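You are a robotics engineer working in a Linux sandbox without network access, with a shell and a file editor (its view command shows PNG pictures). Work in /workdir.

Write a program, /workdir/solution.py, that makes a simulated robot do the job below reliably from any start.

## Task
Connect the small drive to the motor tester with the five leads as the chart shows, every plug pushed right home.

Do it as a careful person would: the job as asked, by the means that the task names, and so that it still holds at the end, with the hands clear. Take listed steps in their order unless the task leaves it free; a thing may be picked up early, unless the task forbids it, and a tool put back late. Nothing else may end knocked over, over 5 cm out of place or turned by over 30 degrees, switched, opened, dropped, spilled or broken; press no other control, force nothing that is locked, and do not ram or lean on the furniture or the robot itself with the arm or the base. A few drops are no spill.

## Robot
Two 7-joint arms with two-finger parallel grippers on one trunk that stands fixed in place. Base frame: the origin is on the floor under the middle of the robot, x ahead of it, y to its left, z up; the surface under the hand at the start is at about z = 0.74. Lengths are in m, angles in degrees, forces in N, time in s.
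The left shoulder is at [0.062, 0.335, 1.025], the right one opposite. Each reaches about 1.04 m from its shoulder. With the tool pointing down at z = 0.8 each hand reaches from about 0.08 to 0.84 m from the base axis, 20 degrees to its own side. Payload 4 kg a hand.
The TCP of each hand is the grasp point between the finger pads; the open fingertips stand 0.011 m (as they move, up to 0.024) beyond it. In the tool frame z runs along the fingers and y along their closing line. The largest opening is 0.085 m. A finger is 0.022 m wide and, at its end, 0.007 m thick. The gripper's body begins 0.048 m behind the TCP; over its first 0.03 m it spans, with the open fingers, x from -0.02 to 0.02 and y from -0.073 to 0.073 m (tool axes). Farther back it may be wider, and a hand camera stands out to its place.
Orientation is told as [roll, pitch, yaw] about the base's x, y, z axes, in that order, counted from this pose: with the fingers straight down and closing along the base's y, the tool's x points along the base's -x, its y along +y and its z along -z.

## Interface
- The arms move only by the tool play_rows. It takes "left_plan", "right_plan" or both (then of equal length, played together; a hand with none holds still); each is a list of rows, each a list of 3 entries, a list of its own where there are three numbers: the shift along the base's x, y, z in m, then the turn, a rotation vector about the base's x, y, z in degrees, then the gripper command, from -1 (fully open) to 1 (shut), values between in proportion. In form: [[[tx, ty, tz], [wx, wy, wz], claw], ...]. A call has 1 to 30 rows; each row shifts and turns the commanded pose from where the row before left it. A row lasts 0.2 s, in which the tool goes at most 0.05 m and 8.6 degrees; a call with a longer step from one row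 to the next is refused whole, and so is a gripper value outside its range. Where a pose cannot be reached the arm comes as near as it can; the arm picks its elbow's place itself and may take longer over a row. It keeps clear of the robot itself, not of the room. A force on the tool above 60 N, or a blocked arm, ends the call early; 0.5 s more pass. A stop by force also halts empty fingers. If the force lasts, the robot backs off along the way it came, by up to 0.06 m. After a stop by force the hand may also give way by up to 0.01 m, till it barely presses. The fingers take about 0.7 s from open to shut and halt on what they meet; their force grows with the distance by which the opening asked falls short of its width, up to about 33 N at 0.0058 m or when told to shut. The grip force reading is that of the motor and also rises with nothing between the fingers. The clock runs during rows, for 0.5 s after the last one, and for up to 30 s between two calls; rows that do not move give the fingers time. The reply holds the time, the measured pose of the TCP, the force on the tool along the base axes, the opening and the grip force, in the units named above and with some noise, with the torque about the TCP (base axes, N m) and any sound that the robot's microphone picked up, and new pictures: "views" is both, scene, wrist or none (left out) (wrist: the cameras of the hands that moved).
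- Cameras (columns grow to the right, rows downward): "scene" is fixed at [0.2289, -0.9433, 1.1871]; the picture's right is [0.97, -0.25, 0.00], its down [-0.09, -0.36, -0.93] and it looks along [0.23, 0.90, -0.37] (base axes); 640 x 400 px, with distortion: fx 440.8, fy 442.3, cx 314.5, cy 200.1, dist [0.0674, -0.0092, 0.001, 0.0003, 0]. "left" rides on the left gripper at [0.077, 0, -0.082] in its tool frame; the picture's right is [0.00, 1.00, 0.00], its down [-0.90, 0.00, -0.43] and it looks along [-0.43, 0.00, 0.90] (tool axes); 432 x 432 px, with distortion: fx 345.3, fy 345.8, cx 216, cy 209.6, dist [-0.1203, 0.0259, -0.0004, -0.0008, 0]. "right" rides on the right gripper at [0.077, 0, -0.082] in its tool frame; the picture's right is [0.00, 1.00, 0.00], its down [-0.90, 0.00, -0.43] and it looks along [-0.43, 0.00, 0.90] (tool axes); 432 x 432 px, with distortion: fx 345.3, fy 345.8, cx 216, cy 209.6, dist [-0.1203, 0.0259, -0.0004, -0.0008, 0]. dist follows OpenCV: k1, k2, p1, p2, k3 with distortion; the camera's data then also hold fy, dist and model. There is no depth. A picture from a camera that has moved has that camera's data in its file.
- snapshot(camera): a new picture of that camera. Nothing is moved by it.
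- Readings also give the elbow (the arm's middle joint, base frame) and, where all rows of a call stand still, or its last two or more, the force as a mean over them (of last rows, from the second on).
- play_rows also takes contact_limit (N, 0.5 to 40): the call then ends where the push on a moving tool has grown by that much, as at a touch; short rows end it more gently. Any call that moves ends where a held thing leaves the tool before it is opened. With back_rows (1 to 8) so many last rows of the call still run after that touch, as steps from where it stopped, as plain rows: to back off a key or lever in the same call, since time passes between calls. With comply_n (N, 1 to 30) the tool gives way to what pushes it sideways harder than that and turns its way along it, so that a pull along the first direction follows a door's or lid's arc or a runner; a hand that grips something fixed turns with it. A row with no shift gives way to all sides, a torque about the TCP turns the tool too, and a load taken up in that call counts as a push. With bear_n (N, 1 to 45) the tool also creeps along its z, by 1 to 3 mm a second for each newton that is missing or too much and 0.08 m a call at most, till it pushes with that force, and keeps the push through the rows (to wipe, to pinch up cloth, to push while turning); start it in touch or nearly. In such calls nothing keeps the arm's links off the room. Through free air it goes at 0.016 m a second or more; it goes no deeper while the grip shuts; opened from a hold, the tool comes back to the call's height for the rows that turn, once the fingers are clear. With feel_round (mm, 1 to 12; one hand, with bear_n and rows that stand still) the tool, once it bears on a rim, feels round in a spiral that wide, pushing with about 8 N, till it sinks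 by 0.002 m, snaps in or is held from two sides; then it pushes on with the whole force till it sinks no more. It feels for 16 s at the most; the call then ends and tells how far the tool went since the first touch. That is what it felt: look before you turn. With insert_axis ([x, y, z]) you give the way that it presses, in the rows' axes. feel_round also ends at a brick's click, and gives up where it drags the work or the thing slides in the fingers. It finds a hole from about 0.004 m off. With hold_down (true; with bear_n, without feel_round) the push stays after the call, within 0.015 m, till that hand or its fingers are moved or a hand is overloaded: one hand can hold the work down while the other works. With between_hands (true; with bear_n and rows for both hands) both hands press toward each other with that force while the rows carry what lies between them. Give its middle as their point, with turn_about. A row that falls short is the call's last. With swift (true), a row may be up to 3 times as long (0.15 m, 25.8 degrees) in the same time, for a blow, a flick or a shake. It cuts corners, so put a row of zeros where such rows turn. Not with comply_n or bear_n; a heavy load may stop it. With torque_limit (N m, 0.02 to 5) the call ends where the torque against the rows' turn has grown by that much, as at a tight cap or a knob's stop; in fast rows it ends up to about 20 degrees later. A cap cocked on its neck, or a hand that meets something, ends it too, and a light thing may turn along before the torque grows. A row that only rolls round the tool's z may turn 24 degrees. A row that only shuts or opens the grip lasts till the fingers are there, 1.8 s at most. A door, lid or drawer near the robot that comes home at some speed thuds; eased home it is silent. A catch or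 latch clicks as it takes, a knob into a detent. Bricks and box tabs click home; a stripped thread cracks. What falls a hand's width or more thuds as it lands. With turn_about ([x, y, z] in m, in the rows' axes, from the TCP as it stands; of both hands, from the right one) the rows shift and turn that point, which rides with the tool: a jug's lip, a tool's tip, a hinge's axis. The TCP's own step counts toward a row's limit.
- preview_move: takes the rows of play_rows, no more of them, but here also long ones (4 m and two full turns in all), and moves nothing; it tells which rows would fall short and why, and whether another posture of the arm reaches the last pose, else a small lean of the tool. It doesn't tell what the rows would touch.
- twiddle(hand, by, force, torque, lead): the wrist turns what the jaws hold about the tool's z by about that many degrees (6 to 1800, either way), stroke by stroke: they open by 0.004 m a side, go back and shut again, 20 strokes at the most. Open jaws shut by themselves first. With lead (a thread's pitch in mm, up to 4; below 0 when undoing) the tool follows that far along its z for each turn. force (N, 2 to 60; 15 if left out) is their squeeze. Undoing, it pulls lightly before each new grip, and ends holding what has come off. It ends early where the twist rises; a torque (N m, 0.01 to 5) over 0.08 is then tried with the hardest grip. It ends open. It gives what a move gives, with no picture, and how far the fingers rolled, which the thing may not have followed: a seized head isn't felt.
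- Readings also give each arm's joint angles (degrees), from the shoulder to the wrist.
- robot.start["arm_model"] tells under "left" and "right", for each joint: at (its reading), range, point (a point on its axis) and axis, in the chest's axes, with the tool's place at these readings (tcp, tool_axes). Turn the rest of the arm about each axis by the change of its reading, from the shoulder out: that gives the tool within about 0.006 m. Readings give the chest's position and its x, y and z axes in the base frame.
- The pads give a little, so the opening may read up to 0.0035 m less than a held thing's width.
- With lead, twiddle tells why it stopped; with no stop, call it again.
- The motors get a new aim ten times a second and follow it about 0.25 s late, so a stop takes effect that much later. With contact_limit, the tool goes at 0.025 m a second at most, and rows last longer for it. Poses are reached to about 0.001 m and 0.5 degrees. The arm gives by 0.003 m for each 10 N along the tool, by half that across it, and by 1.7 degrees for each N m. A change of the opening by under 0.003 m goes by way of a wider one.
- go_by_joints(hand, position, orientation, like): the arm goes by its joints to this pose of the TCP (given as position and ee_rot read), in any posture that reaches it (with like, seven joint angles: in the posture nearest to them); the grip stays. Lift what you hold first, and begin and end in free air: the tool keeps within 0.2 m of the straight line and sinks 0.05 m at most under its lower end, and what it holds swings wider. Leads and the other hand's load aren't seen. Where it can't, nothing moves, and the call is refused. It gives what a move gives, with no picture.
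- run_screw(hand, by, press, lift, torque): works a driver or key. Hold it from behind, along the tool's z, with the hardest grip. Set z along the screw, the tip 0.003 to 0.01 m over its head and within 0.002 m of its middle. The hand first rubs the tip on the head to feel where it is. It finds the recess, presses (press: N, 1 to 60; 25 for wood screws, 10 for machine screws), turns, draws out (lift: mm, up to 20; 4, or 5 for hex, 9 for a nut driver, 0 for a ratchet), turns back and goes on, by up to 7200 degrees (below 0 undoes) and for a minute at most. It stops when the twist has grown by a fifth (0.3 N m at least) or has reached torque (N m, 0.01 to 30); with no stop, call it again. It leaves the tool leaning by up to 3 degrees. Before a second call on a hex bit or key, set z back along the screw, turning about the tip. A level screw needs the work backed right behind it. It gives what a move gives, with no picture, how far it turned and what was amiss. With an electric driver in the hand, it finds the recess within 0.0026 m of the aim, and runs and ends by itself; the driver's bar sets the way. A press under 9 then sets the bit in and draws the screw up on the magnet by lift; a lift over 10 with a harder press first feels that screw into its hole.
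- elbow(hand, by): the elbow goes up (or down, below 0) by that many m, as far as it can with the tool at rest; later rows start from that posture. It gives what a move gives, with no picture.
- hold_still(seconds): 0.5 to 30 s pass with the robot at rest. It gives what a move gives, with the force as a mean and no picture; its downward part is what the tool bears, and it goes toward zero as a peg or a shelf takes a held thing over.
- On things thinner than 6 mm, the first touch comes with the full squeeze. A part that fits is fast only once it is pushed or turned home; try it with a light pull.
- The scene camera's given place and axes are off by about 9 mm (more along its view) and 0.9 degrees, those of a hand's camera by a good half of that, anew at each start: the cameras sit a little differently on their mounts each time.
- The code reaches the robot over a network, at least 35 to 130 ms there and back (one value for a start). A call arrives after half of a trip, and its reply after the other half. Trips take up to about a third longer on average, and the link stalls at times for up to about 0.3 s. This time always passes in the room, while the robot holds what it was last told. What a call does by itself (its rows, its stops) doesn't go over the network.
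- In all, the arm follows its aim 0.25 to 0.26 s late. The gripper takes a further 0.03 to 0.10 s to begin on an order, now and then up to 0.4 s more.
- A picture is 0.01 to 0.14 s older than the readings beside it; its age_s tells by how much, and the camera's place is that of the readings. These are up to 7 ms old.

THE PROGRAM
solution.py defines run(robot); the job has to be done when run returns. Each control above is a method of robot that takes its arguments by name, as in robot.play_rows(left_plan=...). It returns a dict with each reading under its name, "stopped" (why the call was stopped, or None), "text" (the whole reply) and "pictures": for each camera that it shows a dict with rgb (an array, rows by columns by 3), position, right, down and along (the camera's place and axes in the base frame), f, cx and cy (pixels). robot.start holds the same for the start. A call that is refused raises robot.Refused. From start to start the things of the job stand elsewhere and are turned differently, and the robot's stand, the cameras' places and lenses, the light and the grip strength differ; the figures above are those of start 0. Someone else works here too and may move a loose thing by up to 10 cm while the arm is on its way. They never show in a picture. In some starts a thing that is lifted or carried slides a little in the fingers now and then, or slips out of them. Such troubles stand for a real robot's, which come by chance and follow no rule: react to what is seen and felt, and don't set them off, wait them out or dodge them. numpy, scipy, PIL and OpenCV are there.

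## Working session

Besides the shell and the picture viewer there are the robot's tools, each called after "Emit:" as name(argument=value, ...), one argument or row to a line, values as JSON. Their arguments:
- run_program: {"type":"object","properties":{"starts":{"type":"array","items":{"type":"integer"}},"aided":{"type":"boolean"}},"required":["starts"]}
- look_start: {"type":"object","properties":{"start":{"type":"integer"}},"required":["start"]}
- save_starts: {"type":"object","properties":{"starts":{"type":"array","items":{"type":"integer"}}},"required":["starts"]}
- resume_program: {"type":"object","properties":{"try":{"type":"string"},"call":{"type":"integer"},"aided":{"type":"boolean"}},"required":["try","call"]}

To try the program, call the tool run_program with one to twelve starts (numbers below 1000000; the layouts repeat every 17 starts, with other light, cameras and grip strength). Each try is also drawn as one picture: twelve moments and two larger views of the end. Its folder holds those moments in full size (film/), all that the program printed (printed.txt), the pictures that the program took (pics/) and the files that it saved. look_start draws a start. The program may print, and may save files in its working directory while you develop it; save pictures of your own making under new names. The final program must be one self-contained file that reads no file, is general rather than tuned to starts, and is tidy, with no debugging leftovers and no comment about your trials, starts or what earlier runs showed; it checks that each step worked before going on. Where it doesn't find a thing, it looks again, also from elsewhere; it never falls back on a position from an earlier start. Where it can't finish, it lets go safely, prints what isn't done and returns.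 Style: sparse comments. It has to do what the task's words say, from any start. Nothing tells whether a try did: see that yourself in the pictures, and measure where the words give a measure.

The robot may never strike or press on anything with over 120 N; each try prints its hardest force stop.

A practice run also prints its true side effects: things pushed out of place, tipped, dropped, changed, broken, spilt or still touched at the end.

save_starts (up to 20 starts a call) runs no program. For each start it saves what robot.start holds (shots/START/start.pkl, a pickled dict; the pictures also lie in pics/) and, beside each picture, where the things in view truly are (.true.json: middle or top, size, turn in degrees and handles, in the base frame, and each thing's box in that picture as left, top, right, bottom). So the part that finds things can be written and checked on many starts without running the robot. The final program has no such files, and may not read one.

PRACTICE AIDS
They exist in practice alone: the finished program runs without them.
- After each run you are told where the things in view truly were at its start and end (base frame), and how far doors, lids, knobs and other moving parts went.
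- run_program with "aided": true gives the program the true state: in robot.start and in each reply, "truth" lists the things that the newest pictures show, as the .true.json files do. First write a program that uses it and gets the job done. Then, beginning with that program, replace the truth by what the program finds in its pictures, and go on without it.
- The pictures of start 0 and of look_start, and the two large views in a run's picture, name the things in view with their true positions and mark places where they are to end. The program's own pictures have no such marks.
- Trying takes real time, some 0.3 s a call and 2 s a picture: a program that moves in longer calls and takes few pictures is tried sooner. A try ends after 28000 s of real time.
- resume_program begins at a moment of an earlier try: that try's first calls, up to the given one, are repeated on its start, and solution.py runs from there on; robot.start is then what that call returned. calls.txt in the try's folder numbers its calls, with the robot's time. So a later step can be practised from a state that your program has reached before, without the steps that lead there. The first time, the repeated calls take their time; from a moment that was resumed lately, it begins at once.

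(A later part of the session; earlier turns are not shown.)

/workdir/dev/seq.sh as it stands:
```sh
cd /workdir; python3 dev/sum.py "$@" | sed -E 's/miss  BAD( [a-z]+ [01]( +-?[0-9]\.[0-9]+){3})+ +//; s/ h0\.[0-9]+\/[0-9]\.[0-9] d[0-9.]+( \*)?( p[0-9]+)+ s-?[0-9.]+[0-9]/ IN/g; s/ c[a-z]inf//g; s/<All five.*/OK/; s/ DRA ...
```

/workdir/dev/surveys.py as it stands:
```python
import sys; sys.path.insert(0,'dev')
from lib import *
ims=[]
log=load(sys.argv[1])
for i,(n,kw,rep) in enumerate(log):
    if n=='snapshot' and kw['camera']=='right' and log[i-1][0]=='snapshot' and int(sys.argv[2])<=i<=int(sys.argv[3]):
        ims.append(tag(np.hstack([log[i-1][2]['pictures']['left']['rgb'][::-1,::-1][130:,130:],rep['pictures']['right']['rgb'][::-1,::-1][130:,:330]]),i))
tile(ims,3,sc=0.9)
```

```bash
cd /workdir; sh dev/seq.sh runs/043*; cat dev/x_tip.py dev/x_lean.py; cat dev/rec.py
```

```text
== runs/043_start4012 | 1 green1~2.0 | 2 green1~2.9 | 3 green1 w0.02/0.00 IN | 4 green0 IN | 5 red1~0.7 | 6 red1 <pick failed -0.0006 -0.0012 0.0208 0.7727> | 7 yellow1 w0.18/0.00 IN | 8 yellow0~0.5 | 9 white1 w0.08/0.00 <pick failed 0.0004 -0.0075 0.0226 0.779> <both False> IN | 10 white0 w0.02/0.00 IN | 11 red0 w0.33/0.01 <pick failed 0.0005 -0.0037 0.0212 0.7752> | 12 red0 w0.31/0.00 <pick failed -0.0005 -0.0022 0.021 0.7737> | 13 red1 IN | 14 yellow0 h0.84/3.3 d0.4 d12.5 * p3 p6 p10 s-0.7 | 15 blue1 IN | 16 red0~7.8 | 17 red0 w0.12/0.00 IN | 18 blue0 IN.... cw0.6..... OK | 
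== runs/043_start4013 | 1 white1~0.9 | 2 green0~0.8 | 3 red1~2.3 | 4 yellow0~2.5 | 5 yellow1~0.7 | 6 green0 IN | 7 green1 IN | 8 red1 w0.21/0.00 h0.82/2.7 d2.7 d13.3 * p3 p5 p10 s-2.3 | 9 yellow1 IN | 10 yellow0 IN | 11 red0 IN | 12 blue1 h0.77/2.4 d2.4 d13.3 * p2 p7 s-2.8 | 13 blue0 w0.11/0.00 IN | 14 white0 <both True> IN h0.70/4.4 d2.9 * d12.3 p2 p8 s-2.5.......... OK | 
== runs/043_start4015 | 1 yellow1~1.2 | 2 red0~2.4 | 3 red0~2.1 | 4 red0~2.0 | 5 green1~3.2 | 6 green0 h0.69/4.6 d1.4 d13.2 * p3 p8 s-0.1 | 7 green1~0.5 | 8 green1 IN | 9 red1 IN | 10 red0 h0.69/6.2 d0.3 d11.7 * p5 p7 s-0.8 | 11 yellow0 IN | 12 yellow1 h0.69/18.9 d7.3 * p5 p9 s-2.2 | 13 white0 w0.19/0.00 <both True> h0.83/5.7 d0.9 d8.4 * p6 p6 p12 s-0.0 h0.69/3.9 d1.3 d10. | 14 blue0 IN | 15 blue1 IN.......... OK | 
== runs/043_start4016 | 1 blue0~1.0 | 2 blue1~1.0 | 3 red0~3.1 | 4 green1 | 5 green0 w0.35/0.00 IN | 6 red0 IN | 7 red1 IN | 8 yellow0 IN | 9 yellow1 IN | 10 white0 <both True> IN h0.75/5.7 d5.8 * p-0 p4 p8 s-2.1 | 11 blue1 IN | 12 blue0 w0.17/0.00 IN | 13 green1~0.7 | 14 green1 IN.......... OK | 
== runs/043_start4018 | 1 yellow1~3.6 | 2 red1~4.0 | 3 green0~1.1 | 4 white0~2.4 | 5 red0 IN | 6 white0~1.4 | 7 red1 IN | 8 white0 IN | 9 yellow0 IN | 10 yellow1 w0.15/0.00 IN | 11 green0 IN | 12 green1 IN | 13 white1 IN | 14 blue0 IN | 15 blue1 IN.......... OK | 
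== runs/043_start4019 | 1 red1~1.2 | 2 green0~2.3 | 3 green1~0.7 | 4 yellow0~1.0 | 5 yellow1~3.5 | 6 green1 IN | 7 green0 w0.18/0.00 IN | 8 yellow0 IN | 9 yellow1 IN | 10 red0 IN | 11 red1 h0.68/1.1 d2.8 d13.6 * p6 p11 s-1.8 | 12 blue1 IN | 13 blue0 IN | 14 white0 <both True> IN IN.......... OK | 
== runs/043_start4020 | 1 yellow1~0.5 | 2 green1~1.0 | 3 green0~0.7 | 4 yellow0~1.8 | 5 yellow0 REACH IN | 6 green1 IN | 7 green0 IN | 8 yellow1 IN | 9 red1 IN | 10 red0 IN | 11 white0 IN | 12 white1 IN | 13 blue0 IN | 14 blue1 IN.......... OK | 
== runs/043_start4021 | 1 yellow0~0.7 | 2 yellow1~1.7 | 3 yellow0 IN | 4 yellow1~1.5 | 5 yellow1 w0.01/0.00 IN | 6 green1 IN | 7 green0 w0.21/0.00 h0.68/1.3 d2.0 d15.2 * p6 p7 s0.1 | 8 red0 IN | 9 red1 w0.07/0.00 IN | 10 white0 <both True> IN IN | 11 blue0 IN | 12 blue1 IN.... cw0.7..... OK | 
== runs/043_start4024 | 1 green1~1.0 | 2 yellow0~2.9 | 3 yellow0 IN | 4 yellow1 h0.75/12.1 d6.6 * p5 p10 s-1.4 | 5 green1 IN | 6 green0 w0.03/0.00 IN | 7 red0 IN | 8 red1 IN | 9 white0 IN | 10 white1 IN | 11 blue1 IN | 12 blue0 IN.......... OK | 
== runs/043_start4026 | 1 blue0~0.7 | 2 green0~2.6 | 3 green1 IN | 4 green0 w0.16/0.00 IN | 5 white0 w0.14/0.00 <both True> IN IN | 6 yellow1~1.3 | 7 red0 IN | 8 red1 w0.12/0.00 IN | 9 yellow0 IN | 10 yellow1 w0.12/0.00 <pick failed 0.0002 -0.0069 0.0209 0.7784> | 11 blue1 IN | 12 blue0 IN | 13 yellow1 w0.11/0.00 <pick failed 0.0019 -0.0034 0.0213 0.7749> | 14 yellow1~1.3 | 15 yellow1 w0.04/0.00 <pick failed -0.0009 0.0023 0.0038 0.779> | 16 yellow1 w0.00/0.01 h0.51/2.7 | 17 yellow1 IN <snag [-1.   0.2 -2.3] [ 0.5387 -0.196   0.9046]> <snag [-1.1 -0.5 -2.1] [ 0 | 
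== runs/043_start4027 | 4 white0~2.0 | 5 yellow1~1.2 | 6 yellow0~1.6 | 7 green0 w0.07/0.00 IN | 8 green1 IN | 9 blue0 IN | 10 blue1~2.3 | 11 blue1 IN | 12 red1 IN | 13 yellow1 h0.70/0.7 d7.1 * p-1 p3 p9 s-5.7 | 14 yellow0 IN | 15 red0 IN | 16 white0 <both True> h0.88/3.0 d6.2 * p-1 p3 p5 s-4.1 IN.......... OK | 
== runs/043_start4028 | 1 red0~3.2 | 2 yellow0~0.5 | 3 green1 IN | 4 green0 w0.07/0.00 IN | 5 red1 IN | 6 yellow1~2.9 | 7 red0 w0.23/0.00 IN | 8 yellow0 IN | 9 yellow1 IN | 10 white0 <both True> IN IN | 11 blue0 IN | 12 blue1 IN.......... OK | 


def rolled(arm, goal, roll, yaw, step=0.02, **options):
    position, angles = arm.position, np.append(arm.read("ee_rot")[:2], arm.yaw)
    change = np.array([roll, 0, yaw]) - angles
    count = int(max(norm(goal - position) / step, np.abs(change).sum() / 8.4)) + 1
    frames = Rotation.from_euler("xyz", np.linspace(angles, angles + change, count + 1), degrees=True)
    spins = (frames[1:] * frames[:-1].inv()).as_rotvec(degrees=True)
    return arm.play([((goal - position) / count, spin) for spin in spins], **options)


def WHITE(tag):
    print(tag.upper(), [(t['centre'], t['yaw'], t['foot_top_z']) for t in _T[-1] if t['name'] == 'white plug' and t['centre'][1] < 0])


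def run(robot):
    job = Job(robot); STATE(job); key = ('white', 1); arm = job.arms[1]
    job.seated = set(job.KEYS) - {key}
    bench, loose = job.survey()
    plug, maps = job.inspect(arm, loose[key]); WHITE('before')
    position, pitch, yaw = job.grasp_pose(plug, 0.012); yaw = arm.wound(yaw, position)
    arm.move((job.above(position, TRAVEL_HEIGHT), 0, yaw), opening=0.023, rest=3)
    arm.move((position, 0, yaw), step=0.02)
    print('Width', arm.grip(0.0, look=True)); WHITE('gripped')
    arm.shift(0.03 * UP)
    new = yaw + SWING
    spot = job.above(plug.at([-0.08, 0, 0]) + 0.08 * heading(new), 0)
    frame = turn(ROLL, 0, new); side = np.sign(ROLL)
    goal = spot - frame @ [GRIP_BACK, -side * 0.007, -FINGERTIP - 0.012]
    arm.move((job.above(spot, 0.065), 0, new))
    print('Roll', rolled(arm, goal + 0.03 * UP, ROLL, new, look=True)); WHITE('rolled')
    arm.shift(-0.033 * UP, 0.004, contact_limit=2, look=True); WHITE('down')
    print('Above', arm.position - goal)
    arm.grip(0.019, look=True); WHITE('opened')
    arm.shift(0.025 * heading(new - side * 90), 0.004, look=True); WHITE('out')
    rolled(arm, job.above(spot, TRAVEL_HEIGHT), 0, new, look=True); WHITE('up')
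    job.lift_clear(arm)
    global PATIENCE
    PATIENCE = 2
    try: job.work(); print('Done')
    except Stuck as e: print('Stuck', e)
"""Wire the drive to the motor tester with the five leads, as the chart shows.

Lengths are in m and angles in degrees. A hand's frame has x ahead, y to the
left and z up when its fingers point down; a plug's x runs towards its tip.
"""
import itertools
from collections import Counter, namedtuple

import cv2
import numpy as np
from scipy.ndimage import median_filter
from scipy.optimize import least_squares
from scipy.spatial.transform import Rotation

UP = np.array([0.0, 0.0, 1.0])
BENCH_Z = 0.74

FINGERTIP = 0.0245
FULL_OPENING = 0.085
WRIST_GIVE = 0.0004
CAMERA = np.array([-0.077, 0.0, 0.082])
CAMERA_TILT = 25.6

SOCKET_PITCH = 0.045
SOCKET_HEIGHT = 0.057
SOCKET_RADIUS = 0.0107

PLUG_RADIUS = 0.0075
PLUG_FACE = 0.017
PLUG_TAIL = 0.029
CABLE = 0.005
LEAD_LENGTH = 0.5
GRIP_BACK = 0.004
TRAVEL_HEIGHT = 0.14

# Log ratios red/green and blue/green, against a neutral surface.
HUES = {"red": (1.1, -0.06), "yellow": (0.2, -0.85), "green": (-0.9, -0.4), "blue": (-0.76, 0.5)}
COLOURS = [*HUES, "white"]
BOXES = ["tester", "drive"]


class Stuck(Exception):
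    """The job cannot go on."""


def turn(roll=0.0, pitch=0.0, yaw=0.0):
    return Rotation.from_euler("xyz", [roll, pitch, yaw], degrees=True).as_matrix()


def heading(yaw):
    yaw = np.radians(yaw)
    return np.stack([np.cos(yaw), np.sin(yaw), np.zeros_like(yaw)], -1)


def wrap(angle):
    return (angle + 180) % 360 - 180


def norm(vectors):
    return np.linalg.norm(vectors, axis=-1)


def within(points, others, distance):
    offsets = np.reshape(points, (-1, 1, 3)) - np.reshape(others, (-1, 3))
    return np.any(norm(offsets) < distance)


def lattice(xs, ys, zs):
    return np.stack(np.meshgrid(xs, ys, zs, indexing="ij"), -1).squeeze()


def span(half, step):
    count = round(half / step)
    return np.arange(-count, count + 1) * step


def look_up(image, pixels):
    """Bilinear samples of an image at pixels of any shape; 0 outside it."""
    flat = pixels.reshape(-1, 2).astype(np.float32)
    rows = np.pad(flat, ((0, -len(flat) % 1024), (0, 0))).reshape(-1, 1024, 2)
    values = cv2.remap(image, rows, None, cv2.INTER_LINEAR)
    values = values.reshape(-1, *image.shape[2:])[:len(flat)]
    return values.reshape(pixels.shape[:-1] + image.shape[2:])


class View:
    """A hand camera's picture, corrected for how the camera sits on its mount."""

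    def __init__(self, picture, mount, tint=0.0):
        axes = Rotation.from_matrix(np.transpose([picture[k] for k in ("right", "down", "along")]))
        self.picture, self.tint = picture, tint
        self.rgb = np.ascontiguousarray(picture["rgb"])
        self.eye = picture["position"] + axes.apply(mount[:3])
        self.axes = (axes * Rotation.from_rotvec(mount[3:])).as_matrix()

    def grey(self):
        return cv2.cvtColor(self.rgb, cv2.COLOR_RGB2GRAY).astype(np.float32)

    def tones(self):
        """Per pixel: the two log colour ratios and the log brightness."""
        red, green, blue = np.moveaxis(np.log(self.rgb + np.float32(8)), -1, 0)
        return (np.dstack([red - green, blue - green, green]) - self.tint).astype(np.float32)

    def project(self, points):
        lens = self.picture
        k1, k2, p1, p2, k3 = lens["dist"]
        local = (points - self.eye) @ self.axes
        depth = np.maximum(local[..., 2], 1e-3)
        x, y = np.clip(local[..., 0] / depth, -3, 3), np.clip(local[..., 1] / depth, -3, 3)
        r2 = x * x + y * y
        gain = 1 + r2 * (k1 + r2 * (k2 + r2 * k3))
        u = x * gain + 2 * p1 * x * y + p2 * (r2 + 2 * x * x)
        v = y * gain + 2 * p2 * x * y + p1 * (r2 + 2 * y * y)
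        return np.stack([u * lens["f"] + lens["cx"], v * lens["fy"] + lens["cy"]], -1)

    def contains(self, pixels):
        """Whether the pixels lie in the picture and clear of the open fingers."""
        lens = self.picture
        rays = (pixels - [lens["cx"], lens["cy"]]) / lens["f"]
        fingers = (rays[..., 1] > 0.09) & (np.abs(rays[..., 0]) > 0.3 + 0.2 * rays[..., 1])
        return ((pixels > 1) & (pixels < np.array(self.rgb.shape[1::-1]) - 2)).all(-1) & ~fingers


class Arm:
    """One arm. Its poses are (position, pitch, yaw) of the TCP."""

    ELBOW_OUT = np.array([-25, 25, -65, 88, 22, 85, 140])

    def __init__(self, robot, name):
        self.robot, self.name = robot, name
        self.side = 1 if name == "left" else -1
        self.reply = robot.start
        self.yaw = self.read("ee_rot")[2]
        self.opening = FULL_OPENING
        self.mount = np.zeros(6)
        self.tint = 0.0
        model = {'left': {'at': [-34.44, 26.83, -82.66, 87.93, 26.66, 88.46, 131.87], 'range': [[-175.0, 175.0], [-126.0, 126.0], [-175.0, 175.0], [2.0, 145.0], [-175.0, 175.0], [-117.0, 117.0], [-175.0, 175.0]], 'point': [[0.06, 0.33, -0.1284], [0.057, 0.3344, 0.0], [0.1317, 0.3934, 0.1877], [0.2058, 0.4432, 0.3783], [0.3408, 0.2843, 0.3759], [0.4114, 0.2054, 0.3732], [0.4116, 0.2052, 0.2058]], 'axis': [[0.0, 0.0, -1.0], [-0.5655, 0.8247, 0.0], [0.3722, 0.2552, 0.8924], [0.6578, 0.6058, -0.4476], [0.6679, -0.7438, -0.0254], [0.7441, 0.6681, 0.0012], [0.0019, -0.0004, -1.0]], 'slides': [False, False, False, False, False, False, False], 'tcp': [0.4118, 0.2052, 0.0637], 'tool_axes': [[-1.0, -0.0009, -0.0019], [-0.0009, 1.0, -0.0004], [0.0019, -0.0004, -1.0]]}, 'right': {'at': [-11.37, 17.1, -48.08, 80.08, 12.63, 88.28, 144.22], 'range': [[-175.0, 175.0], [-126.0, 126.0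], [-175.0, 175.0], [2.0, 145.0], [-175.0, 175.0], [-117.0, 117.0], [-175.0, 175.0]], 'point': [[0.06, -0.33, -0.1284], [0.0589, -0.3353, 0.0], [0.1183, -0.3537, 0.2011], [0.1754, -0.3608, 0.4035], [0.3408, -0.2339, 0.3989], [0.4266, -0.1718, 0.3958], [0.4266, -0.1716, 0.2284]], 'axis': [[0.0, 0.0, 1.0], [0.1971, 0.9804, 0.0], [-0.2883, 0.058, -0.9558], [-0.5656, 0.7952, 0.2188], [-0.8108, -0.5846, 0.0289], [-0.5849, 0.8111, 0.0002], [-0.0007, -0.0008, 1.0]], 'slides': [False, False, False, False, False, False, False], 'tcp': [0.4267, -0.1715, 0.0863], 'tool_axes': [[-1.0, -0.0003, -0.0007], [-0.0003, 1.0, 0.0008], [0.0007, 0.0008, -1.0]]}}[name]
        _, shoulder, _, elbow, _, wrist, _ = np.array(model["point"])
        self.shoulder = robot.start["chest position"] + shoulder
        self.hand_length = norm(model["tcp"] - wrist)
        upper, fore = norm(elbow - shoulder), norm(wrist - elbow)
        bends = np.radians([model["range"][3][1] - 1, 20])
        self.reach = np.sqrt(upper ** 2 + fore ** 2 + 2 * upper * fore * np.cos(bends))

    def read(self, key):
        return np.array(self.reply[f"{self.name}_{key}"], float)

    @property
    def position(self):
        return self.read("position")

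    @property
    def frame(self):
        return turn(*self.read("ee_rot"))

    def reaches(self, position, pitch, yaw):
        wrist = position + self.hand_length * turn(0, pitch, yaw)[:, 2]
        distance = norm(wrist - self.shoulder)
        return (distance > self.reach[0]) & (distance < self.reach[1])

    def wound(self, yaw, position):
        """The same heading, counted the way round that the wrist can turn there."""
        x, y, _ = position - self.shoulder
        middle = np.degrees(np.arctan2(y, x)) + self.side * 155
        return middle + wrap(yaw - middle)

    def play(self, steps, opening=None, rest=0, look=False, **options):
        if opening is not None:
            self.opening = opening
        claw = 1 - 2 * self.opening / FULL_OPENING
        steps = steps + [(np.zeros(3), np.zeros(3))] * (rest or 2 * look)
        rows = [[shift.tolist(), spin.tolist(), claw] for shift, spin in steps]
        while rows:
            plan, rows = rows[:30], rows[30:]
            if look and not rows:
                options["views"] = "wrist"
            self.reply = self.robot.play_rows(**{f"{self.name}_plan": plan}, **options)
            if self.reply["stopped"] or "out of reach" in self.reply["text"]:
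                break
        self.yaw += wrap(self.read("ee_rot")[2] - self.yaw)
        return not rows and not self.reply["stopped"]

    def move(self, *poses, step=0.04, roll=0.0, **options):
        """Go through the poses in straight lines; tell whether the last was reached."""
        position, angles = self.position, np.append(self.read("ee_rot")[:2], self.yaw)
        steps = []
        for goal, pitch, yaw in poses:
            change = np.array([roll, pitch, yaw]) - angles
            count = int(max(norm(goal - position) / step, np.abs(change).sum() / 8.4)) + 1
            frames = Rotation.from_euler(
                "xyz", np.linspace(angles, angles + change, count + 1), degrees=True)
            spins = (frames[1:] * frames[:-1].inv()).as_rotvec(degrees=True)
            steps += [((goal - position) / count, spin) for spin in spins]
            position, angles = goal, angles + change
        self.yaw = (self.yaw + angles[2]) / 2
< truncated lines 251-271 >
...ith the target so many degrees from its middle towards the fingers."""
        ray = turn(0, -CAMERA_TILT - above, 0) @ -UP
        position = target - turn(0, pitch, yaw) @ (CAMERA + distance * ray)
        self.move((position, pitch, yaw), opening=FULL_OPENING, rest=4, look=True)
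        return self.view()

    def relax(self):
        """Bring the elbow up and out again where the posture has drifted."""
        if np.abs(self.read("joint angles") - self.ELBOW_OUT)[:5].max() < 50:
            return
        try:
            self.reply = self.robot.go_by_joints(
                hand=self.name, position=self.position.tolist(),
                orientation=self.read("ee_rot").tolist(), like=self.ELBOW_OUT.tolist())
        except self.robot.Refused:
            pass


def hand_outline(opening):
    """Points on the surface of the fingers, the gripper's body and its camera."""
    half = opening / 2
    levels = [-FINGERTIP, 0.0, 0.014, 0.027, 0.048, 0.07, 0.078, 0.12]
    widths = [half + 0.007, half + 0.014, half + 0.016, half + 0.033, 0.058, 0.069, 0.069, 0.06]
    depths = [0.011, 0.011, 0.014, 0.02, 0.02, 0.02, 0.038, 0.038]
    heights = np.arange(-FINGERTIP, 0.12, 0.008)
    sizes = [np.interp(heights, levels, depths), np.interp(heights, levels, widths), heights]
    body = lattice([-1, 1], span(1, 0.5), 1).reshape(-1, 1, 3) * np.transpose(sizes)
    camera = CAMERA + lattice(*[[-0.028, 0.028]] * 3)
    return np.vstack([body.reshape(-1, 3), camera.reshape(-1, 3)])


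class Workplace:
    """What is known of the bench, the two boxes and the plugs that sit in them.

    A plug's key is (colour, end). End 0 goes to the left box by the left arm, end 1 to the
    right box by the right arm.
    """

    KEYS = list(itertools.product(COLOURS, (0, 1)))

    def __init__(self, robot):
        self.arms = [Arm(robot, "left"), Arm(robot, "right")]
        self.panels, self.wiring, self.edge = [], None, None
        self.seated = set()

    @property
    def origin(self):
        """The point of the bench midway between the two panels."""
        return (self.panels[0].centre + self.panels[1].centre) / 2 - SOCKET_HEIGHT * UP

    def above(self, point, height):
        return np.append(point[:2], self.origin[2] + height)

    def unseated(self):
        return [key for key in self.KEYS if key not in self.seated]

    def socket(self, colour, end):
        return self.panels[end].sockets[self.wiring[end][colour]]

    def in_socket(self, key, gap):
        panel = self.panels[key[1]]
        centre = self.socket(*key) - (PLUG_FACE + gap) * panel.frame[:, 0]
        return Plug(key[0], centre, 0.0, panel.yaw)

    def gap(self, key, views):
        """How far a plug is seen to stand out of its socket; infinite if it is not there."""
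        for gap, droop in [(0, 0.7), (0.011, 3)]:
            plug, share = fit_plug(self.in_socket(key, gap), views,
                                   (0.004, 0.0007, 0.0007, droop, 1), with_pin=False)
            if share > 0.75:
                return -self.in_socket(key, 0).local(plug.centre)[0]
        return np.inf

    def loop(self, colour):
        """Where a lead will hang once both its plugs are in: about half an ellipse."""
        axis = self.panels[0].frame[:, 0]
        left, right = (self.socket(colour, end) - (PLUG_FACE + PLUG_TAIL) * axis for end in (0, 1))
        depth = np.sqrt(max(0.192 * LEAD_LENGTH ** 2 - norm(left - right) ** 2 / 4, 0))
        axes = [(left - right) / 2, -depth * axis, UP]
        return (left + right) / 2 + heading(np.arange(0.0, 181, 3)) @ axes

    def is_open(self, points, margin=0.004):
        """Whether the points lie on the free part of the bench."""
        free = self.panels[0].local(points)[..., 0] > margin - self.edge
        for panel in self.panels:
            x, y, _ = np.moveaxis(panel.local(points), -1, 0)
            free &= (x < 0.003 - margin) | ((np.abs(y) > 0.155 + margin) & (x < 0.12))
        return free

    def clearance(self, position, pitch, yaw, opening, seated=None):
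        """The gap between a hand and the boxes with the plugs that sit in them."""
        hand, gap = position + hand_outline(opening) @ turn(0, pitch, yaw).T, np.inf
        for end, panel in enumerate(self.panels):
            blocks = [([0, -0.127, -0.1], [0.3, 0.127, 0.047]),
                      ([0, -0.147, -0.1], [0.3, 0.147, -0.043])]
            for colour in COLOURS:
                if (colour, end) in (self.seated if seated is None else seated):
                    socket = panel.local(self.socket(colour, end))
                    blocks.append((socket - [0.052, 0.009, 0.008], socket + [0, 0.009, 0.008]))
            local, (low, high) = panel.local(hand)[:, None], np.swapaxes(blocks, 0, 1)
            gap = min(gap, norm(local - np.clip(local, low, high)).min())
        return gap

    def grasp_pose(self, plug, lowest=0.0):
        """The hand's pose round a plug, with the fingertips no lower than so far over the bench."""
        pitch = max(plug.pitch - np.clip(plug.pitch, 0, 15), -30)
        frame = turn(0, pitch, plug.yaw)
        tips = plug.at([-GRIP_BACK, 0, 0]) - 0.007 * frame[:, 2]
        tips[2] = max(tips[2], self.origin[2] + lowest + 0.011 * abs(frame[2, 0]))
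        return tips + FINGERTIP * frame[:, 2], pitch, plug.yaw

    def can_grasp(self, plug, end, seated=None, margin=0.004):
        position, pitch, yaw = self.grasp_pose(plug)
        inward = position - (margin - 0.004) * heading(0.0)
        return (self.arms[end].reaches(inward, pitch, yaw)
                and self.clearance(position, pitch, yaw, plug.width + 0.006, seated) > margin)

    def press_pose(self, arm, point):
        """A pose in which the shut fingertips rest on the cable at this point, if there is one."""
        stances = [(0, 0, 0), (-8, 0, 0), (-10, 0, 0.004), (-10, 0, 0.008), (10, 0, 0),
                   (16, 0, 0.003), (22, 0, 0.005), (0, 45, 0), (0, 90, 0)]
        for pitch, swing, back in stances:
            yaw = self.panels[0].yaw + arm.side * swing
            lever = turn(0, pitch, yaw) @ [-back, 0, FINGERTIP]
            pose = self.above(point, CABLE) + lever, pitch, yaw
            if arm.reaches(*pose) and self.clearance(*pose, 0) > 0.003:
                return pose
        return None


class Tow:
    """Plans how to pull a plug into the open, with the shut fingers pressed on its cable."""

    def __init__(self, place, bench, key, loose):
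        self.place, self.bench, self.plug, self.end = place, bench, loose[key], key[1]
        self.path = bench.trace(self.plug)
        self.others = bench.others(self.plug.colour)
        self.busy = cv2.GaussianBlur(self.others, (0, 0), 12)
        connected = sum(bench.lead(c) * ({(c, 0), (c, 1)} <= place.seated) for c in COLOURS)
        self.connected = cv2.dilate(connected, np.ones((15, 15)))
        self.neighbours = [plug.at([x, 0, 0]) for other, plug in loose.items() if other != key
                           for x in span(0.024, 0.012)]
        self.overhung = [place.above(place.socket(*other), PLUG_RADIUS) - [x, 0, 0]
                         for other in place.seated for x in (0.05, 0.08, 0.11)]

    def plan(self, tries):
        """The best pose to press in and the shift from there; more varied after more tries."""
        rng, options = np.random.default_rng(tries), []
        for index in range(3, len(self.path), 2):
            pose = self.place.press_pose(self.place.arms[self.end], self.path[index])
            if pose is None or within(self.path[index], self.neighbours, 0.022):
                continue
            base = self.press_cost(index, pose[2]) + 0.4 * tries * rng.random()
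            for way, length in itertools.product(span(180, 15)[1:], (0.04, 0.07, 0.1, 0.13, 0.16)):
                shift = length * heading(way)
                result = self.towed(index, shift)
                if self.is_possible(index, pose, shift, result):
                    cost = base + self.pull_cost(index, shift, result) + 0.2 * tries * rng.random()
                    options.append((cost, pose, shift))
            if len(options) > 700:
                break
        if options: print("drag", (self.plug.colour, self.end), self.plug.centre, "cost", (b := min(options, key=lambda o: o[0]))[0], *b[1], b[2]) #DBG
        return min(options, key=lambda option: option[0])[1:] if options else None

    def towed(self, index, shift):
        """Where the plug comes to lie when this point of its cable is shifted."""
        chain = np.vstack([self.path[index::-4], self.plug.centre])
        links = norm(np.diff(chain, axis=0))
        for _ in range(8):
            chain[0] += shift / 8
            for i, link in enumerate(links):
                offset = chain[i + 1] - chain[i]
                chain[i + 1] = chain[i] + offset * link / max(link, norm(offset))
        x, y, _ = chain[-1] - chain[-2]
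        return self.plug._replace(centre=chain[-1], yaw=np.degrees(np.arctan2(y, x)))

    def is_possible(self, index, pose, shift, result):
        place, (position, pitch, yaw) = self.place, pose
        goal, partner = self.path[index] + shift, (self.plug.colour, 1 - self.end)
        taut = norm(goal - place.socket(*partner)) > LEAD_LENGTH - 0.005 * index
        return (norm(result.centre - self.plug.centre) >= 0.02
                and not (taut and partner in place.seated)
                and place.is_open(np.array([goal, result.centre]), 0.04).all()
                and place.arms[self.end].reaches(position + shift, pitch, yaw)
                and all(place.clearance(position + part * shift, pitch, yaw, 0) >= 0.003
                        for part in (0.15, 0.4, 0.7, 1)))

    def press_cost(self, index, yaw):
        sole = lattice(span(0.013, 0.001), span(0.009, 0.001), 0) @ turn(yaw=yaw).T
        own, others = (self.bench.under(layer, self.path[index] + sole).mean()
                       for layer in (self.bench.lead(self.plug.colour), self.others))
        return 0.05 * index + 8 * others + 2 * (own < 0.08)

    def pull_cost(self, index, shift, result):
        place, bench = self.place, self.bench
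        track = np.linspace(self.path[index], self.path[index] + shift, 30)
        return (norm(shift) * (8 + 150 * bench.under(self.busy, track).mean())
                + 2 * within(track, self.neighbours, 0.025)
                + 3 * within(track, self.overhung, 0.04)
                + 4 * np.maximum.accumulate(bench.under(self.connected, track)).mean()
                + 3 * bench.under(self.busy, result.centre)
                + 2 * within(result.centre, self.neighbours, 0.035)
                + 5 * (not place.can_grasp(result, self.end, margin=0.014))
                + 0.3 * (not place.can_grasp(result, self.end, place.KEYS, margin=0.01)))



def run(robot):
    arm=Arm(robot,'right'); arm.opening=0
    for roll,pitch in [(55,10),(-55,10),(55,10),(55,10),(55,10)]:
        P=arm.position; arm.shift(0.11*UP); spot=np.array([0.40,-0.31,0.88])
        low=spot.copy(); low[2]=0.741-(hand_outline(0.02)@turn(roll,pitch).T)[:,2].min()
        print(arm.move((spot,0,0)),arm.move((spot,pitch,0),roll=roll),arm.move((low+0.02*UP,pitch,0),roll=roll),arm.move((low,pitch,0),roll=roll,contact_limit=3,look=True),arm.position,arm.read('ee_rot'),arm.read('elbow'))
        arm.play([(0.004*UP,np.zeros(3))],0.024,rest=2)
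        arm.shift(0.03*arm.frame[:,2],0.01,look=True)
        arm.move((spot,pitch,0),roll=roll); arm.move((spot,0,0),opening=0.085,look=True)
        t=[t for t in arm.reply['truth'] if t['name']=='white plug' and t['centre'][1]<0][0]
        l=arm.view(); c=np.array(t['centre']); yaws=span(90,3)
        b=look_up(l.grey(),l.project(c+heading(yaws)[:,None]*span(0.026,0.002)[:,None])).mean(1); yaw=yaws[b>b.max()-6].mean()
        P=np.append(c[:2],0.7645)-0.004*heading(yaw)
        arm.move((P+0.03*UP,0,yaw),opening=0.04); arm.move((P,0,yaw),contact_limit=4)
        print(roll,t['centre'],t['yaw'],yaw,'width',arm.grip(0))

import pickle as _pk, time as _tm
class _Rec:
    def __init__(s, robot):
        s._r=robot; s.start=robot.start; s.Refused=robot.Refused; s.n=0; s.log=[('start',{},dict(robot.start))]; s.f=open('moves.txt','w')
    def __getattr__(s,name):
        fn=getattr(s._r,name)
        def call(**kw):
            t=_tm.time()
            try: r=fn(**kw)
            except s.Refused as e:
                print('REFUSED',name,e); s.log.append((name,kw,None)); raise
            s.n+=1; s.log.append((name,kw,dict(r)))
            if r.get('pictures'): _T[:]=(_T+[r.get('truth') or []])[-2:]
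            hs=[h for h in ('left','right') if h+'_plan' in kw or kw.get('hand')==h]
            extra=[l[:110] for l in r['text'].split('\n') if not l.startswith(('left_','right_','chest','time_s')) and 'joints allow' not in l]
            print(s.n,name,r.get('time_s'),f'({_tm.time()-t:.0f})',{k:v for k,v in kw.items() if not k.endswith('plan') and name=='play_rows'} or '',*[x for h in hs for x in [h[0]]+[r[h+'_'+k] for k in ('position','ee_rot','contact_force','width')]+[[round(j) for j in r[h+'_joint angles']]]],extra or '',file=s.f,flush=True)
            return r
        return call
_run=run
_T=[]; _N=[0]
np.set_printoptions(precision=4,suppress=True,linewidth=200,legacy='1.25')
def CMP(plug):
    T=[t for L in _T[::-1] for t in L if t['name']==plug.colour+' plug']
    if not T: return ''
    c=plug.at([0.0005 if plug.colour=='white' else 0.003,0,0])
    t=min(T,key=lambda t:norm(np.array(t['centre'])-c)-0.03*(t in _T[-1]))
    return f"[err {((c-t['centre'])@plug.frame*1000).round(1)} dyaw {(plug.yaw-t['yaw'])%180-90:.1f} pitch {plug.pitch:.1f} tilt {t.get('tilt')}]"
def SURVEY(job,b,loose):
    _N[0]+=1
    im=np.ascontiguousarray(np.clip(np.einsum('kxy,kc->xyc',b.leads,[[0,0,255],[0,220,255],[0,200,0],[255,90,40],[255,255,255]])+job.is_open(b.points)[...,None]*40,0,255).astype(np.uint8))
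    px=lambda p:tuple(int(v) for v in (p-b.points[0,0])[1::-1]*1000)
    for p in loose.values(): cv2.arrowedLine(im,px(p.centre),px(p.at([0.05,0,0])),(255,0,255),2)
    cv2.imwrite(f'map{_N[0]:02d}.png',im[::-1,::-1])
    T=[t for L in _T for t in L]
    bad=[(k,p.centre) for k,p in loose.items() if T and not any(t['name']==p.colour+' plug' and norm((p.centre-t['centre'])[:2])<0.012+t['centre'][2]-0.747 for t in T)]
    print('SURVEY',_N[0],'edge',round(job.edge,3),'missing',[k for k in job.unseated() if k not in loose],'BAD' if bad else '',bad or '')
_print=print
def run(robot):
    global print
    rec=_Rec(robot)
    def print(*a,**k):
        if 'file' in k or str(a[0])[0].isupper() and a[0]!='SURVEY': _print(*a,**k)
        if 'file' not in k: _print('>>>',*a,file=rec.f,flush=True)
    try: _run(rec)
    finally:
        for _,_,r in rec.log:
            if r and r.get('pictures'):
                r['pictures']={c:dict(p,rgb=cv2.imencode('.png',np.ascontiguousarray(p['rgb']))[1].tobytes()) for c,p in r['pictures'].items()}
        _pk.dump(rec.log,open('log.pkl','wb'))
```

```bash
cd /workdir && python3 dev/surveys.py runs/043_start4026 5 17; grep -n "snag" -B8 -A4 runs/043_start4026/moves.txt | cut -c1-220 | tail -50
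```

```text
478->>> press -3.9992153551709237
479-332 play_rows 850.9 (3)  r [0.5376, -0.1949, 0.8121] [0.1, 0.5, 0.0] [-8.0, 2.5, -2.6] 0.0148 [-4, 46, -33, 93, 30, 51, 140] 
480->>> press -7.998039001670137
481->>> short -0.0010796432652789671
482-333 play_rows 851.6 (2)  r [0.5375, -0.1949, 0.812] [0.2, 0.3, 0.0] [-2.0, 2.5, -4.6] 0.0148 [-4, 46, -32, 93, 30, 50, 140] 
483-334 play_rows 853.2 (4)  r [0.5375, -0.1949, 0.8122] [0.2, 0.3, 0.0] [-0.7, 0.6, 0.2] 0.0235 [-4, 46, -33, 93, 30, 50, 140] 
484-335 play_rows 854.4 (4)  r [0.5389, -0.1961, 0.8341] [0.1, -0.1, 0.0] [-1.0, -0.3, 0.6] 0.0235 [-5, 44, -34, 92, 29, 53, 141] 
485-336 play_rows 858.2 (11) {'contact_limit': 4} r [0.5387, -0.196, 0.9046] [0.2, -0.1, -0.1] [-1.0, 0.2, -2.3] 0.0235 [-7, 38, -37, 88, 25, 62, 144] ['stopped in row 5 (right hand): the force on the tool changed by as 
486:>>> snag [-1.   0.2 -2.3] [ 0.5387 -0.196   0.9046]
487-337 play_rows 860.0 (5) {'contact_limit': 4} r [0.5273, -0.1937, 0.8781] [0.0, -0.1, -0.1] [0.0, 0.1, 0.7] 0.0235 [-6, 39, -36, 92, 26, 58, 142] 
488-338 play_rows 862.9 (9) {'contact_limit': 4} r [0.5276, -0.1936, 0.9254] [0.1, -0.1, -0.1] [-1.1, -0.5, -2.1] 0.024 [-7, 36, -38, 88, 24, 64, 144] ['stopped in row 4 (right hand): the force on the tool changed by as 
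489:>>> snag [-1.1 -0.5 -2.1] [ 0.5276 -0.1936  0.9254]
490-339 play_rows 864.6 (6) {'contact_limit': 4} r [0.5137, -0.2001, 0.8997] [0.0, -0.1, -0.1] [-0.5, 0.7, 0.6] 0.0239 [-8, 36, -38, 93, 25, 59, 142] 
491-340 play_rows 870.8 (9) {'contact_limit': 4} r [0.513, -0.1988, 1.04] [0.1, -0.2, 0.0] [-0.4, 0.2, 0.2] 0.0239 [-10, 28, -42, 78, 19, 81, 148] 
492-341 play_rows 872.2 (2)  r [0.3699, -0.2422, 1.1509] [0.1, 2.9, -2.9] [-0.4, 1.0, -0.3] 0.0851 [-25, 6, -45, 83, 3, 95, 158] 
493-342 play_rows 875.0 (3) {'views': 'wrist'} l [0.5355, 0.1674, 0.9508] [0.1, 0.0, 0.0] [0.0, 0.2, 0.3] 0.0848 [-6, 38, -44, 82, 27, 71, 139] Traceback (most recent call last):
  File "/workdir/dev/surveys.py", line 8, in <module>
    tile(ims,3,sc=0.9)
    ~~~~^^^^^^^^^^^^^^
  File "/workdir/dev/lib.py", line 12, in tile
    H=max(i.shape[0] for i in ims);W=max(i.shape[1] for i in ims)
ValueError: max() iterable argument is empty
```

View /tmp/a.png

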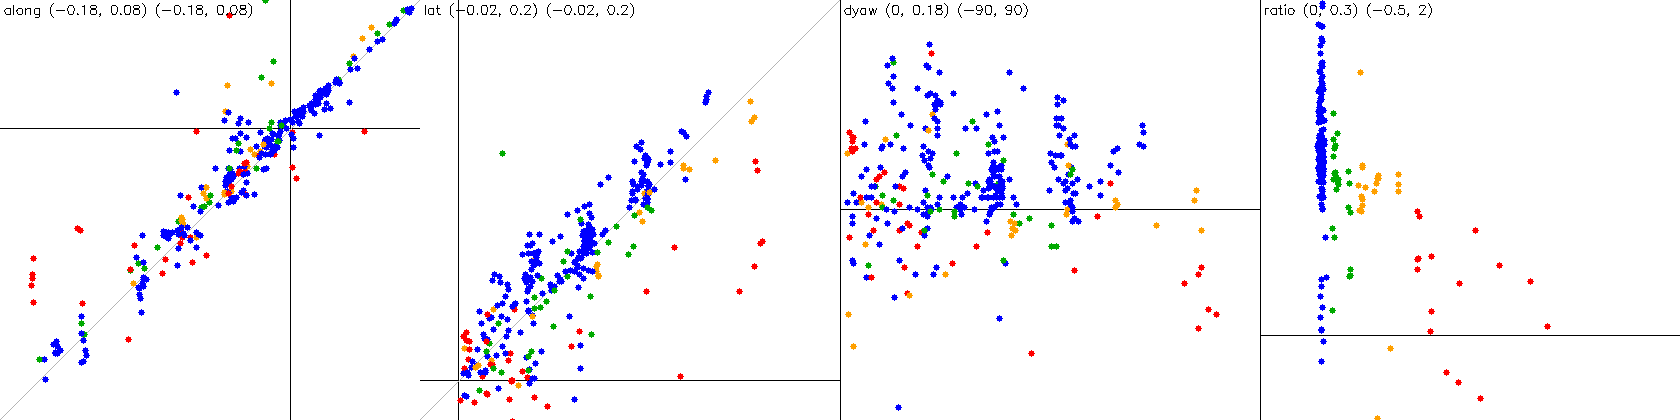

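View /workdir/runs/043_start4026/film.png

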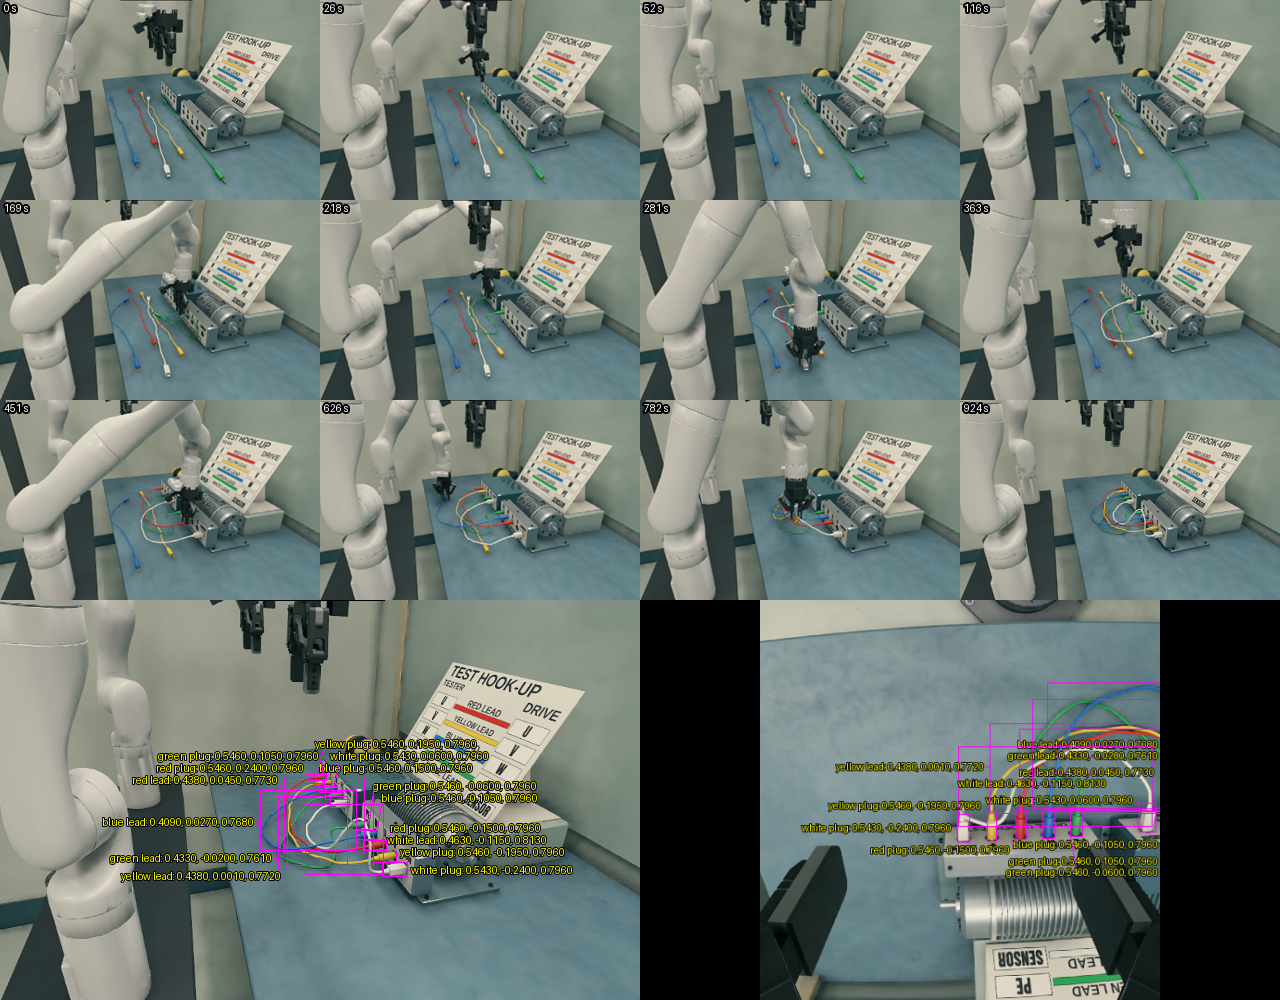

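```bash
cd /workdir && for d in runs/02[3-9]_* runs/043*; do [ -f $d/moves.txt ] || continue; n=$(echo $d | sed 's/.*start//'); echo "$(basename $d) L$((n%17)) $(grep -E ">>> (both|tip )|>>> next \('white'" $d/moves.txt | sed -E "s/>>> //; s/next \('white', (.)\).*/w\1/" | tr '\n' ' ' | cut -c1-100) $(tail -1 $d/printed.txt | cut -c1-12)"; done | sort -k2,2V | awk '{print}' | head -120; cat dev/surveys.py
```

```text
023_start136 L0 w0 w1  All five lea
043_start4012 L0 w1 both False w0  All five lea
043_start4013 L1 w1 w0 both True  All five lea
029_start155 L2 w1 both False w0 w0 w0 w0  All five lea
023_start139 L3 w0 both True  All five lea
024_start156 L3 w0 both True  All five lea
043_start4015 L3 w0 both True  All five lea
023_start123 L4 w0 both True  All five lea
023_start140 L4 w0 both True  All five lea
024_start157 L4 w0 both True  All five lea
024_start174 L4 w0 both True  All five lea
024_start191 L4 w0 both True  All five lea
028_start2010 L4 w0 both True  All five lea
028_start208 L4 w0 both True  All five lea
028_start225 L4 w0 both True  All five lea
029_start242 L4 w0 both True  All five lea
029_start259 L4 w0 both True  All five lea
029_start276 L4 w0 both True  All five lea
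029_start293 L4 w0 both True  All five lea
029_start310 L4 w0 both True  All five lea
029_start327 L4 w0 both True  All five lea
029_start344 L4 w0 both True  All five lea
043_start4016 L4 w0 both True  All five lea
024_start141 L5 w0 both True  All five lea
024_start142 L6 w0 w0 w0 w1 both True  All five lea
028_start159 L6 w0 w0 w0 w0 w1  All five lea
029_start176 L6 w0 w0 w0 w0 w0 w0 w1  All five lea
043_start4018 L6 w0 w0 w0 w1  All five lea
024_start143 L7 w0 both True  All five lea
029_start160 L7 w0 both True  All five lea
043_start4019 L7 w0 both True  All five lea
028_start144 L8 w0 w1  All five lea
043_start4020 L8 w0 w1  All five lea
028_start145 L9 w0 both True  All five lea
043_start4021 L9 w0 both True  All five lea
028_start146 L10 w0 w1  All five lea
024_start148 L12 w0 w1 w1  All five lea
028_start165 L12 w0 w1  All five lea
043_start4024 L12 w0 w1  All five lea
023_start133 L14 w0 w1  All five lea
023_start82 L14 w0 w1  All five lea
024_start150 L14 w0 w1  All five lea
028_start2003 L14 w0 w1  All five lea
043_start4026 L14 w0 both True  All five lea
024_start151 L15 w0 w0 both True  All five lea
024_start168 L15 w0 w1 w0  All five lea
028_start2004 L15 w0 w0 both True  All five lea
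029_start185 L15 w0 w0 both True  All five lea
029_start202 L15 w0 w0 w1 w0  All five lea
043_start4027 L15 w0 w0 both True  All five lea
024_start152 L16 w0 both True  All five lea
043_start4028 L16 w0 both True  All five lea
import sys; sys.path.insert(0,'dev')
from lib import *
ims=[]
log=load(sys.argv[1])
for i,(n,kw,rep) in enumerate(log):
    if n=='snapshot' and kw['camera']=='right' and log[i-1][0]=='snapshot' and int(sys.argv[2])<=i<=int(sys.argv[3]):
        ims.append(tag(np.hstack([log[i-1][2]['pictures']['left']['rgb'][::-1,::-1][130:,130:],rep['pictures']['right']['rgb'][::-1,::-1][130:,:330]]),i))
tile(ims,3,sc=0.9)
```

```bash
cd /workdir && ls runs | wc -l; grep -l "held thing left" runs/*/moves.txt | tr '\n' ' '; echo; grep -c "lift failed" runs/*/moves.txt | grep -v ":0" | tr '\n' ' '; echo; cat dev/inject.py; for d in runs/02[1-9]_* runs/030* runs/043*; do echo "$(basename $d) $(tail -1 $d/printed.txt | cut -c1-100)"; done | grep -v "All five"
```

```text
179
runs/008_start0/moves.txt runs/013_start66/moves.txt runs/022_start123/moves.txt runs/042_start82/moves.txt 
runs/022_start123/moves.txt:2 runs/022_start135/moves.txt:1 


class _Inject:
    """Development only: lets go of a carried plug now and then."""
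    def __init__(s, robot):
        s._r=robot; s.start=robot.start; s.Refused=robot.Refused; s.w={'left':1,'right':1}; s.left=4
        s.rng=np.random.default_rng(int(np.sum(robot.start['pictures']['scene']['rgb'],dtype=np.int64)))
    def __getattr__(s,name): return getattr(s._r,name)
    def play_rows(s,**kw):
        h='left' if 'left_plan' in kw else 'right'; plan=kw[h+'_plan']; S=np.sum([x[0] for x in plan],0); w=s.w[h]
        p=(0.3 if S[2]<0 else 0.08)*(1.6 if w>0.016 else 0.8)
        if s.left and 0.013<w<0.019 and plan[0][2]==1 and norm(S)>0.05 and len(kw)==1 and s.rng.random()<p:
            s.left-=1; n=s.rng.integers(2,len(plan)+1); Z=[0,0,0]
            s._r.play_rows(**{h+'_plan':plan[:n]+[[Z,Z,-0.8]]*2})
            r=dict(s._r.play_rows(**{h+'_plan':[[Z,Z,1]]*2})); r['stopped']='injected'; print('inject',n,len(plan),r[h+'_width'])
        else: r=s._r.play_rows(**kw)
        s.w[h]=r[h+'_width']; return r
_run0=run
def run(robot): _run0(_Inject(robot))
021_start122 Not finished: too many attempts failed. Not plugged in: blue at the tester.
021_start123 Not finished: too many attempts failed. Not plugged in: white at the drive.
021_start135 Not finished: too many attempts failed. Not plugged in: white at the drive.
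022_start123 Not finished: too many attempts failed. Not plugged in: white at the drive.
022_start82 Not finished: too many attempts failed. Not plugged in: white at the tester, white at the drive.
026_start2010 None [('left_position', [0.4018, 0.1793, 0.879]), ('left_ee_rot', [0.1, -0.2, 129.7]), ('left_contac
027_start2010 stopped in row 19 (left hand): the arm was blocked; the commanded pose is now the measured one [('le
030_start3006 Not finished: too many attempts in a row failed. Not plugged in: white at the drive.
```

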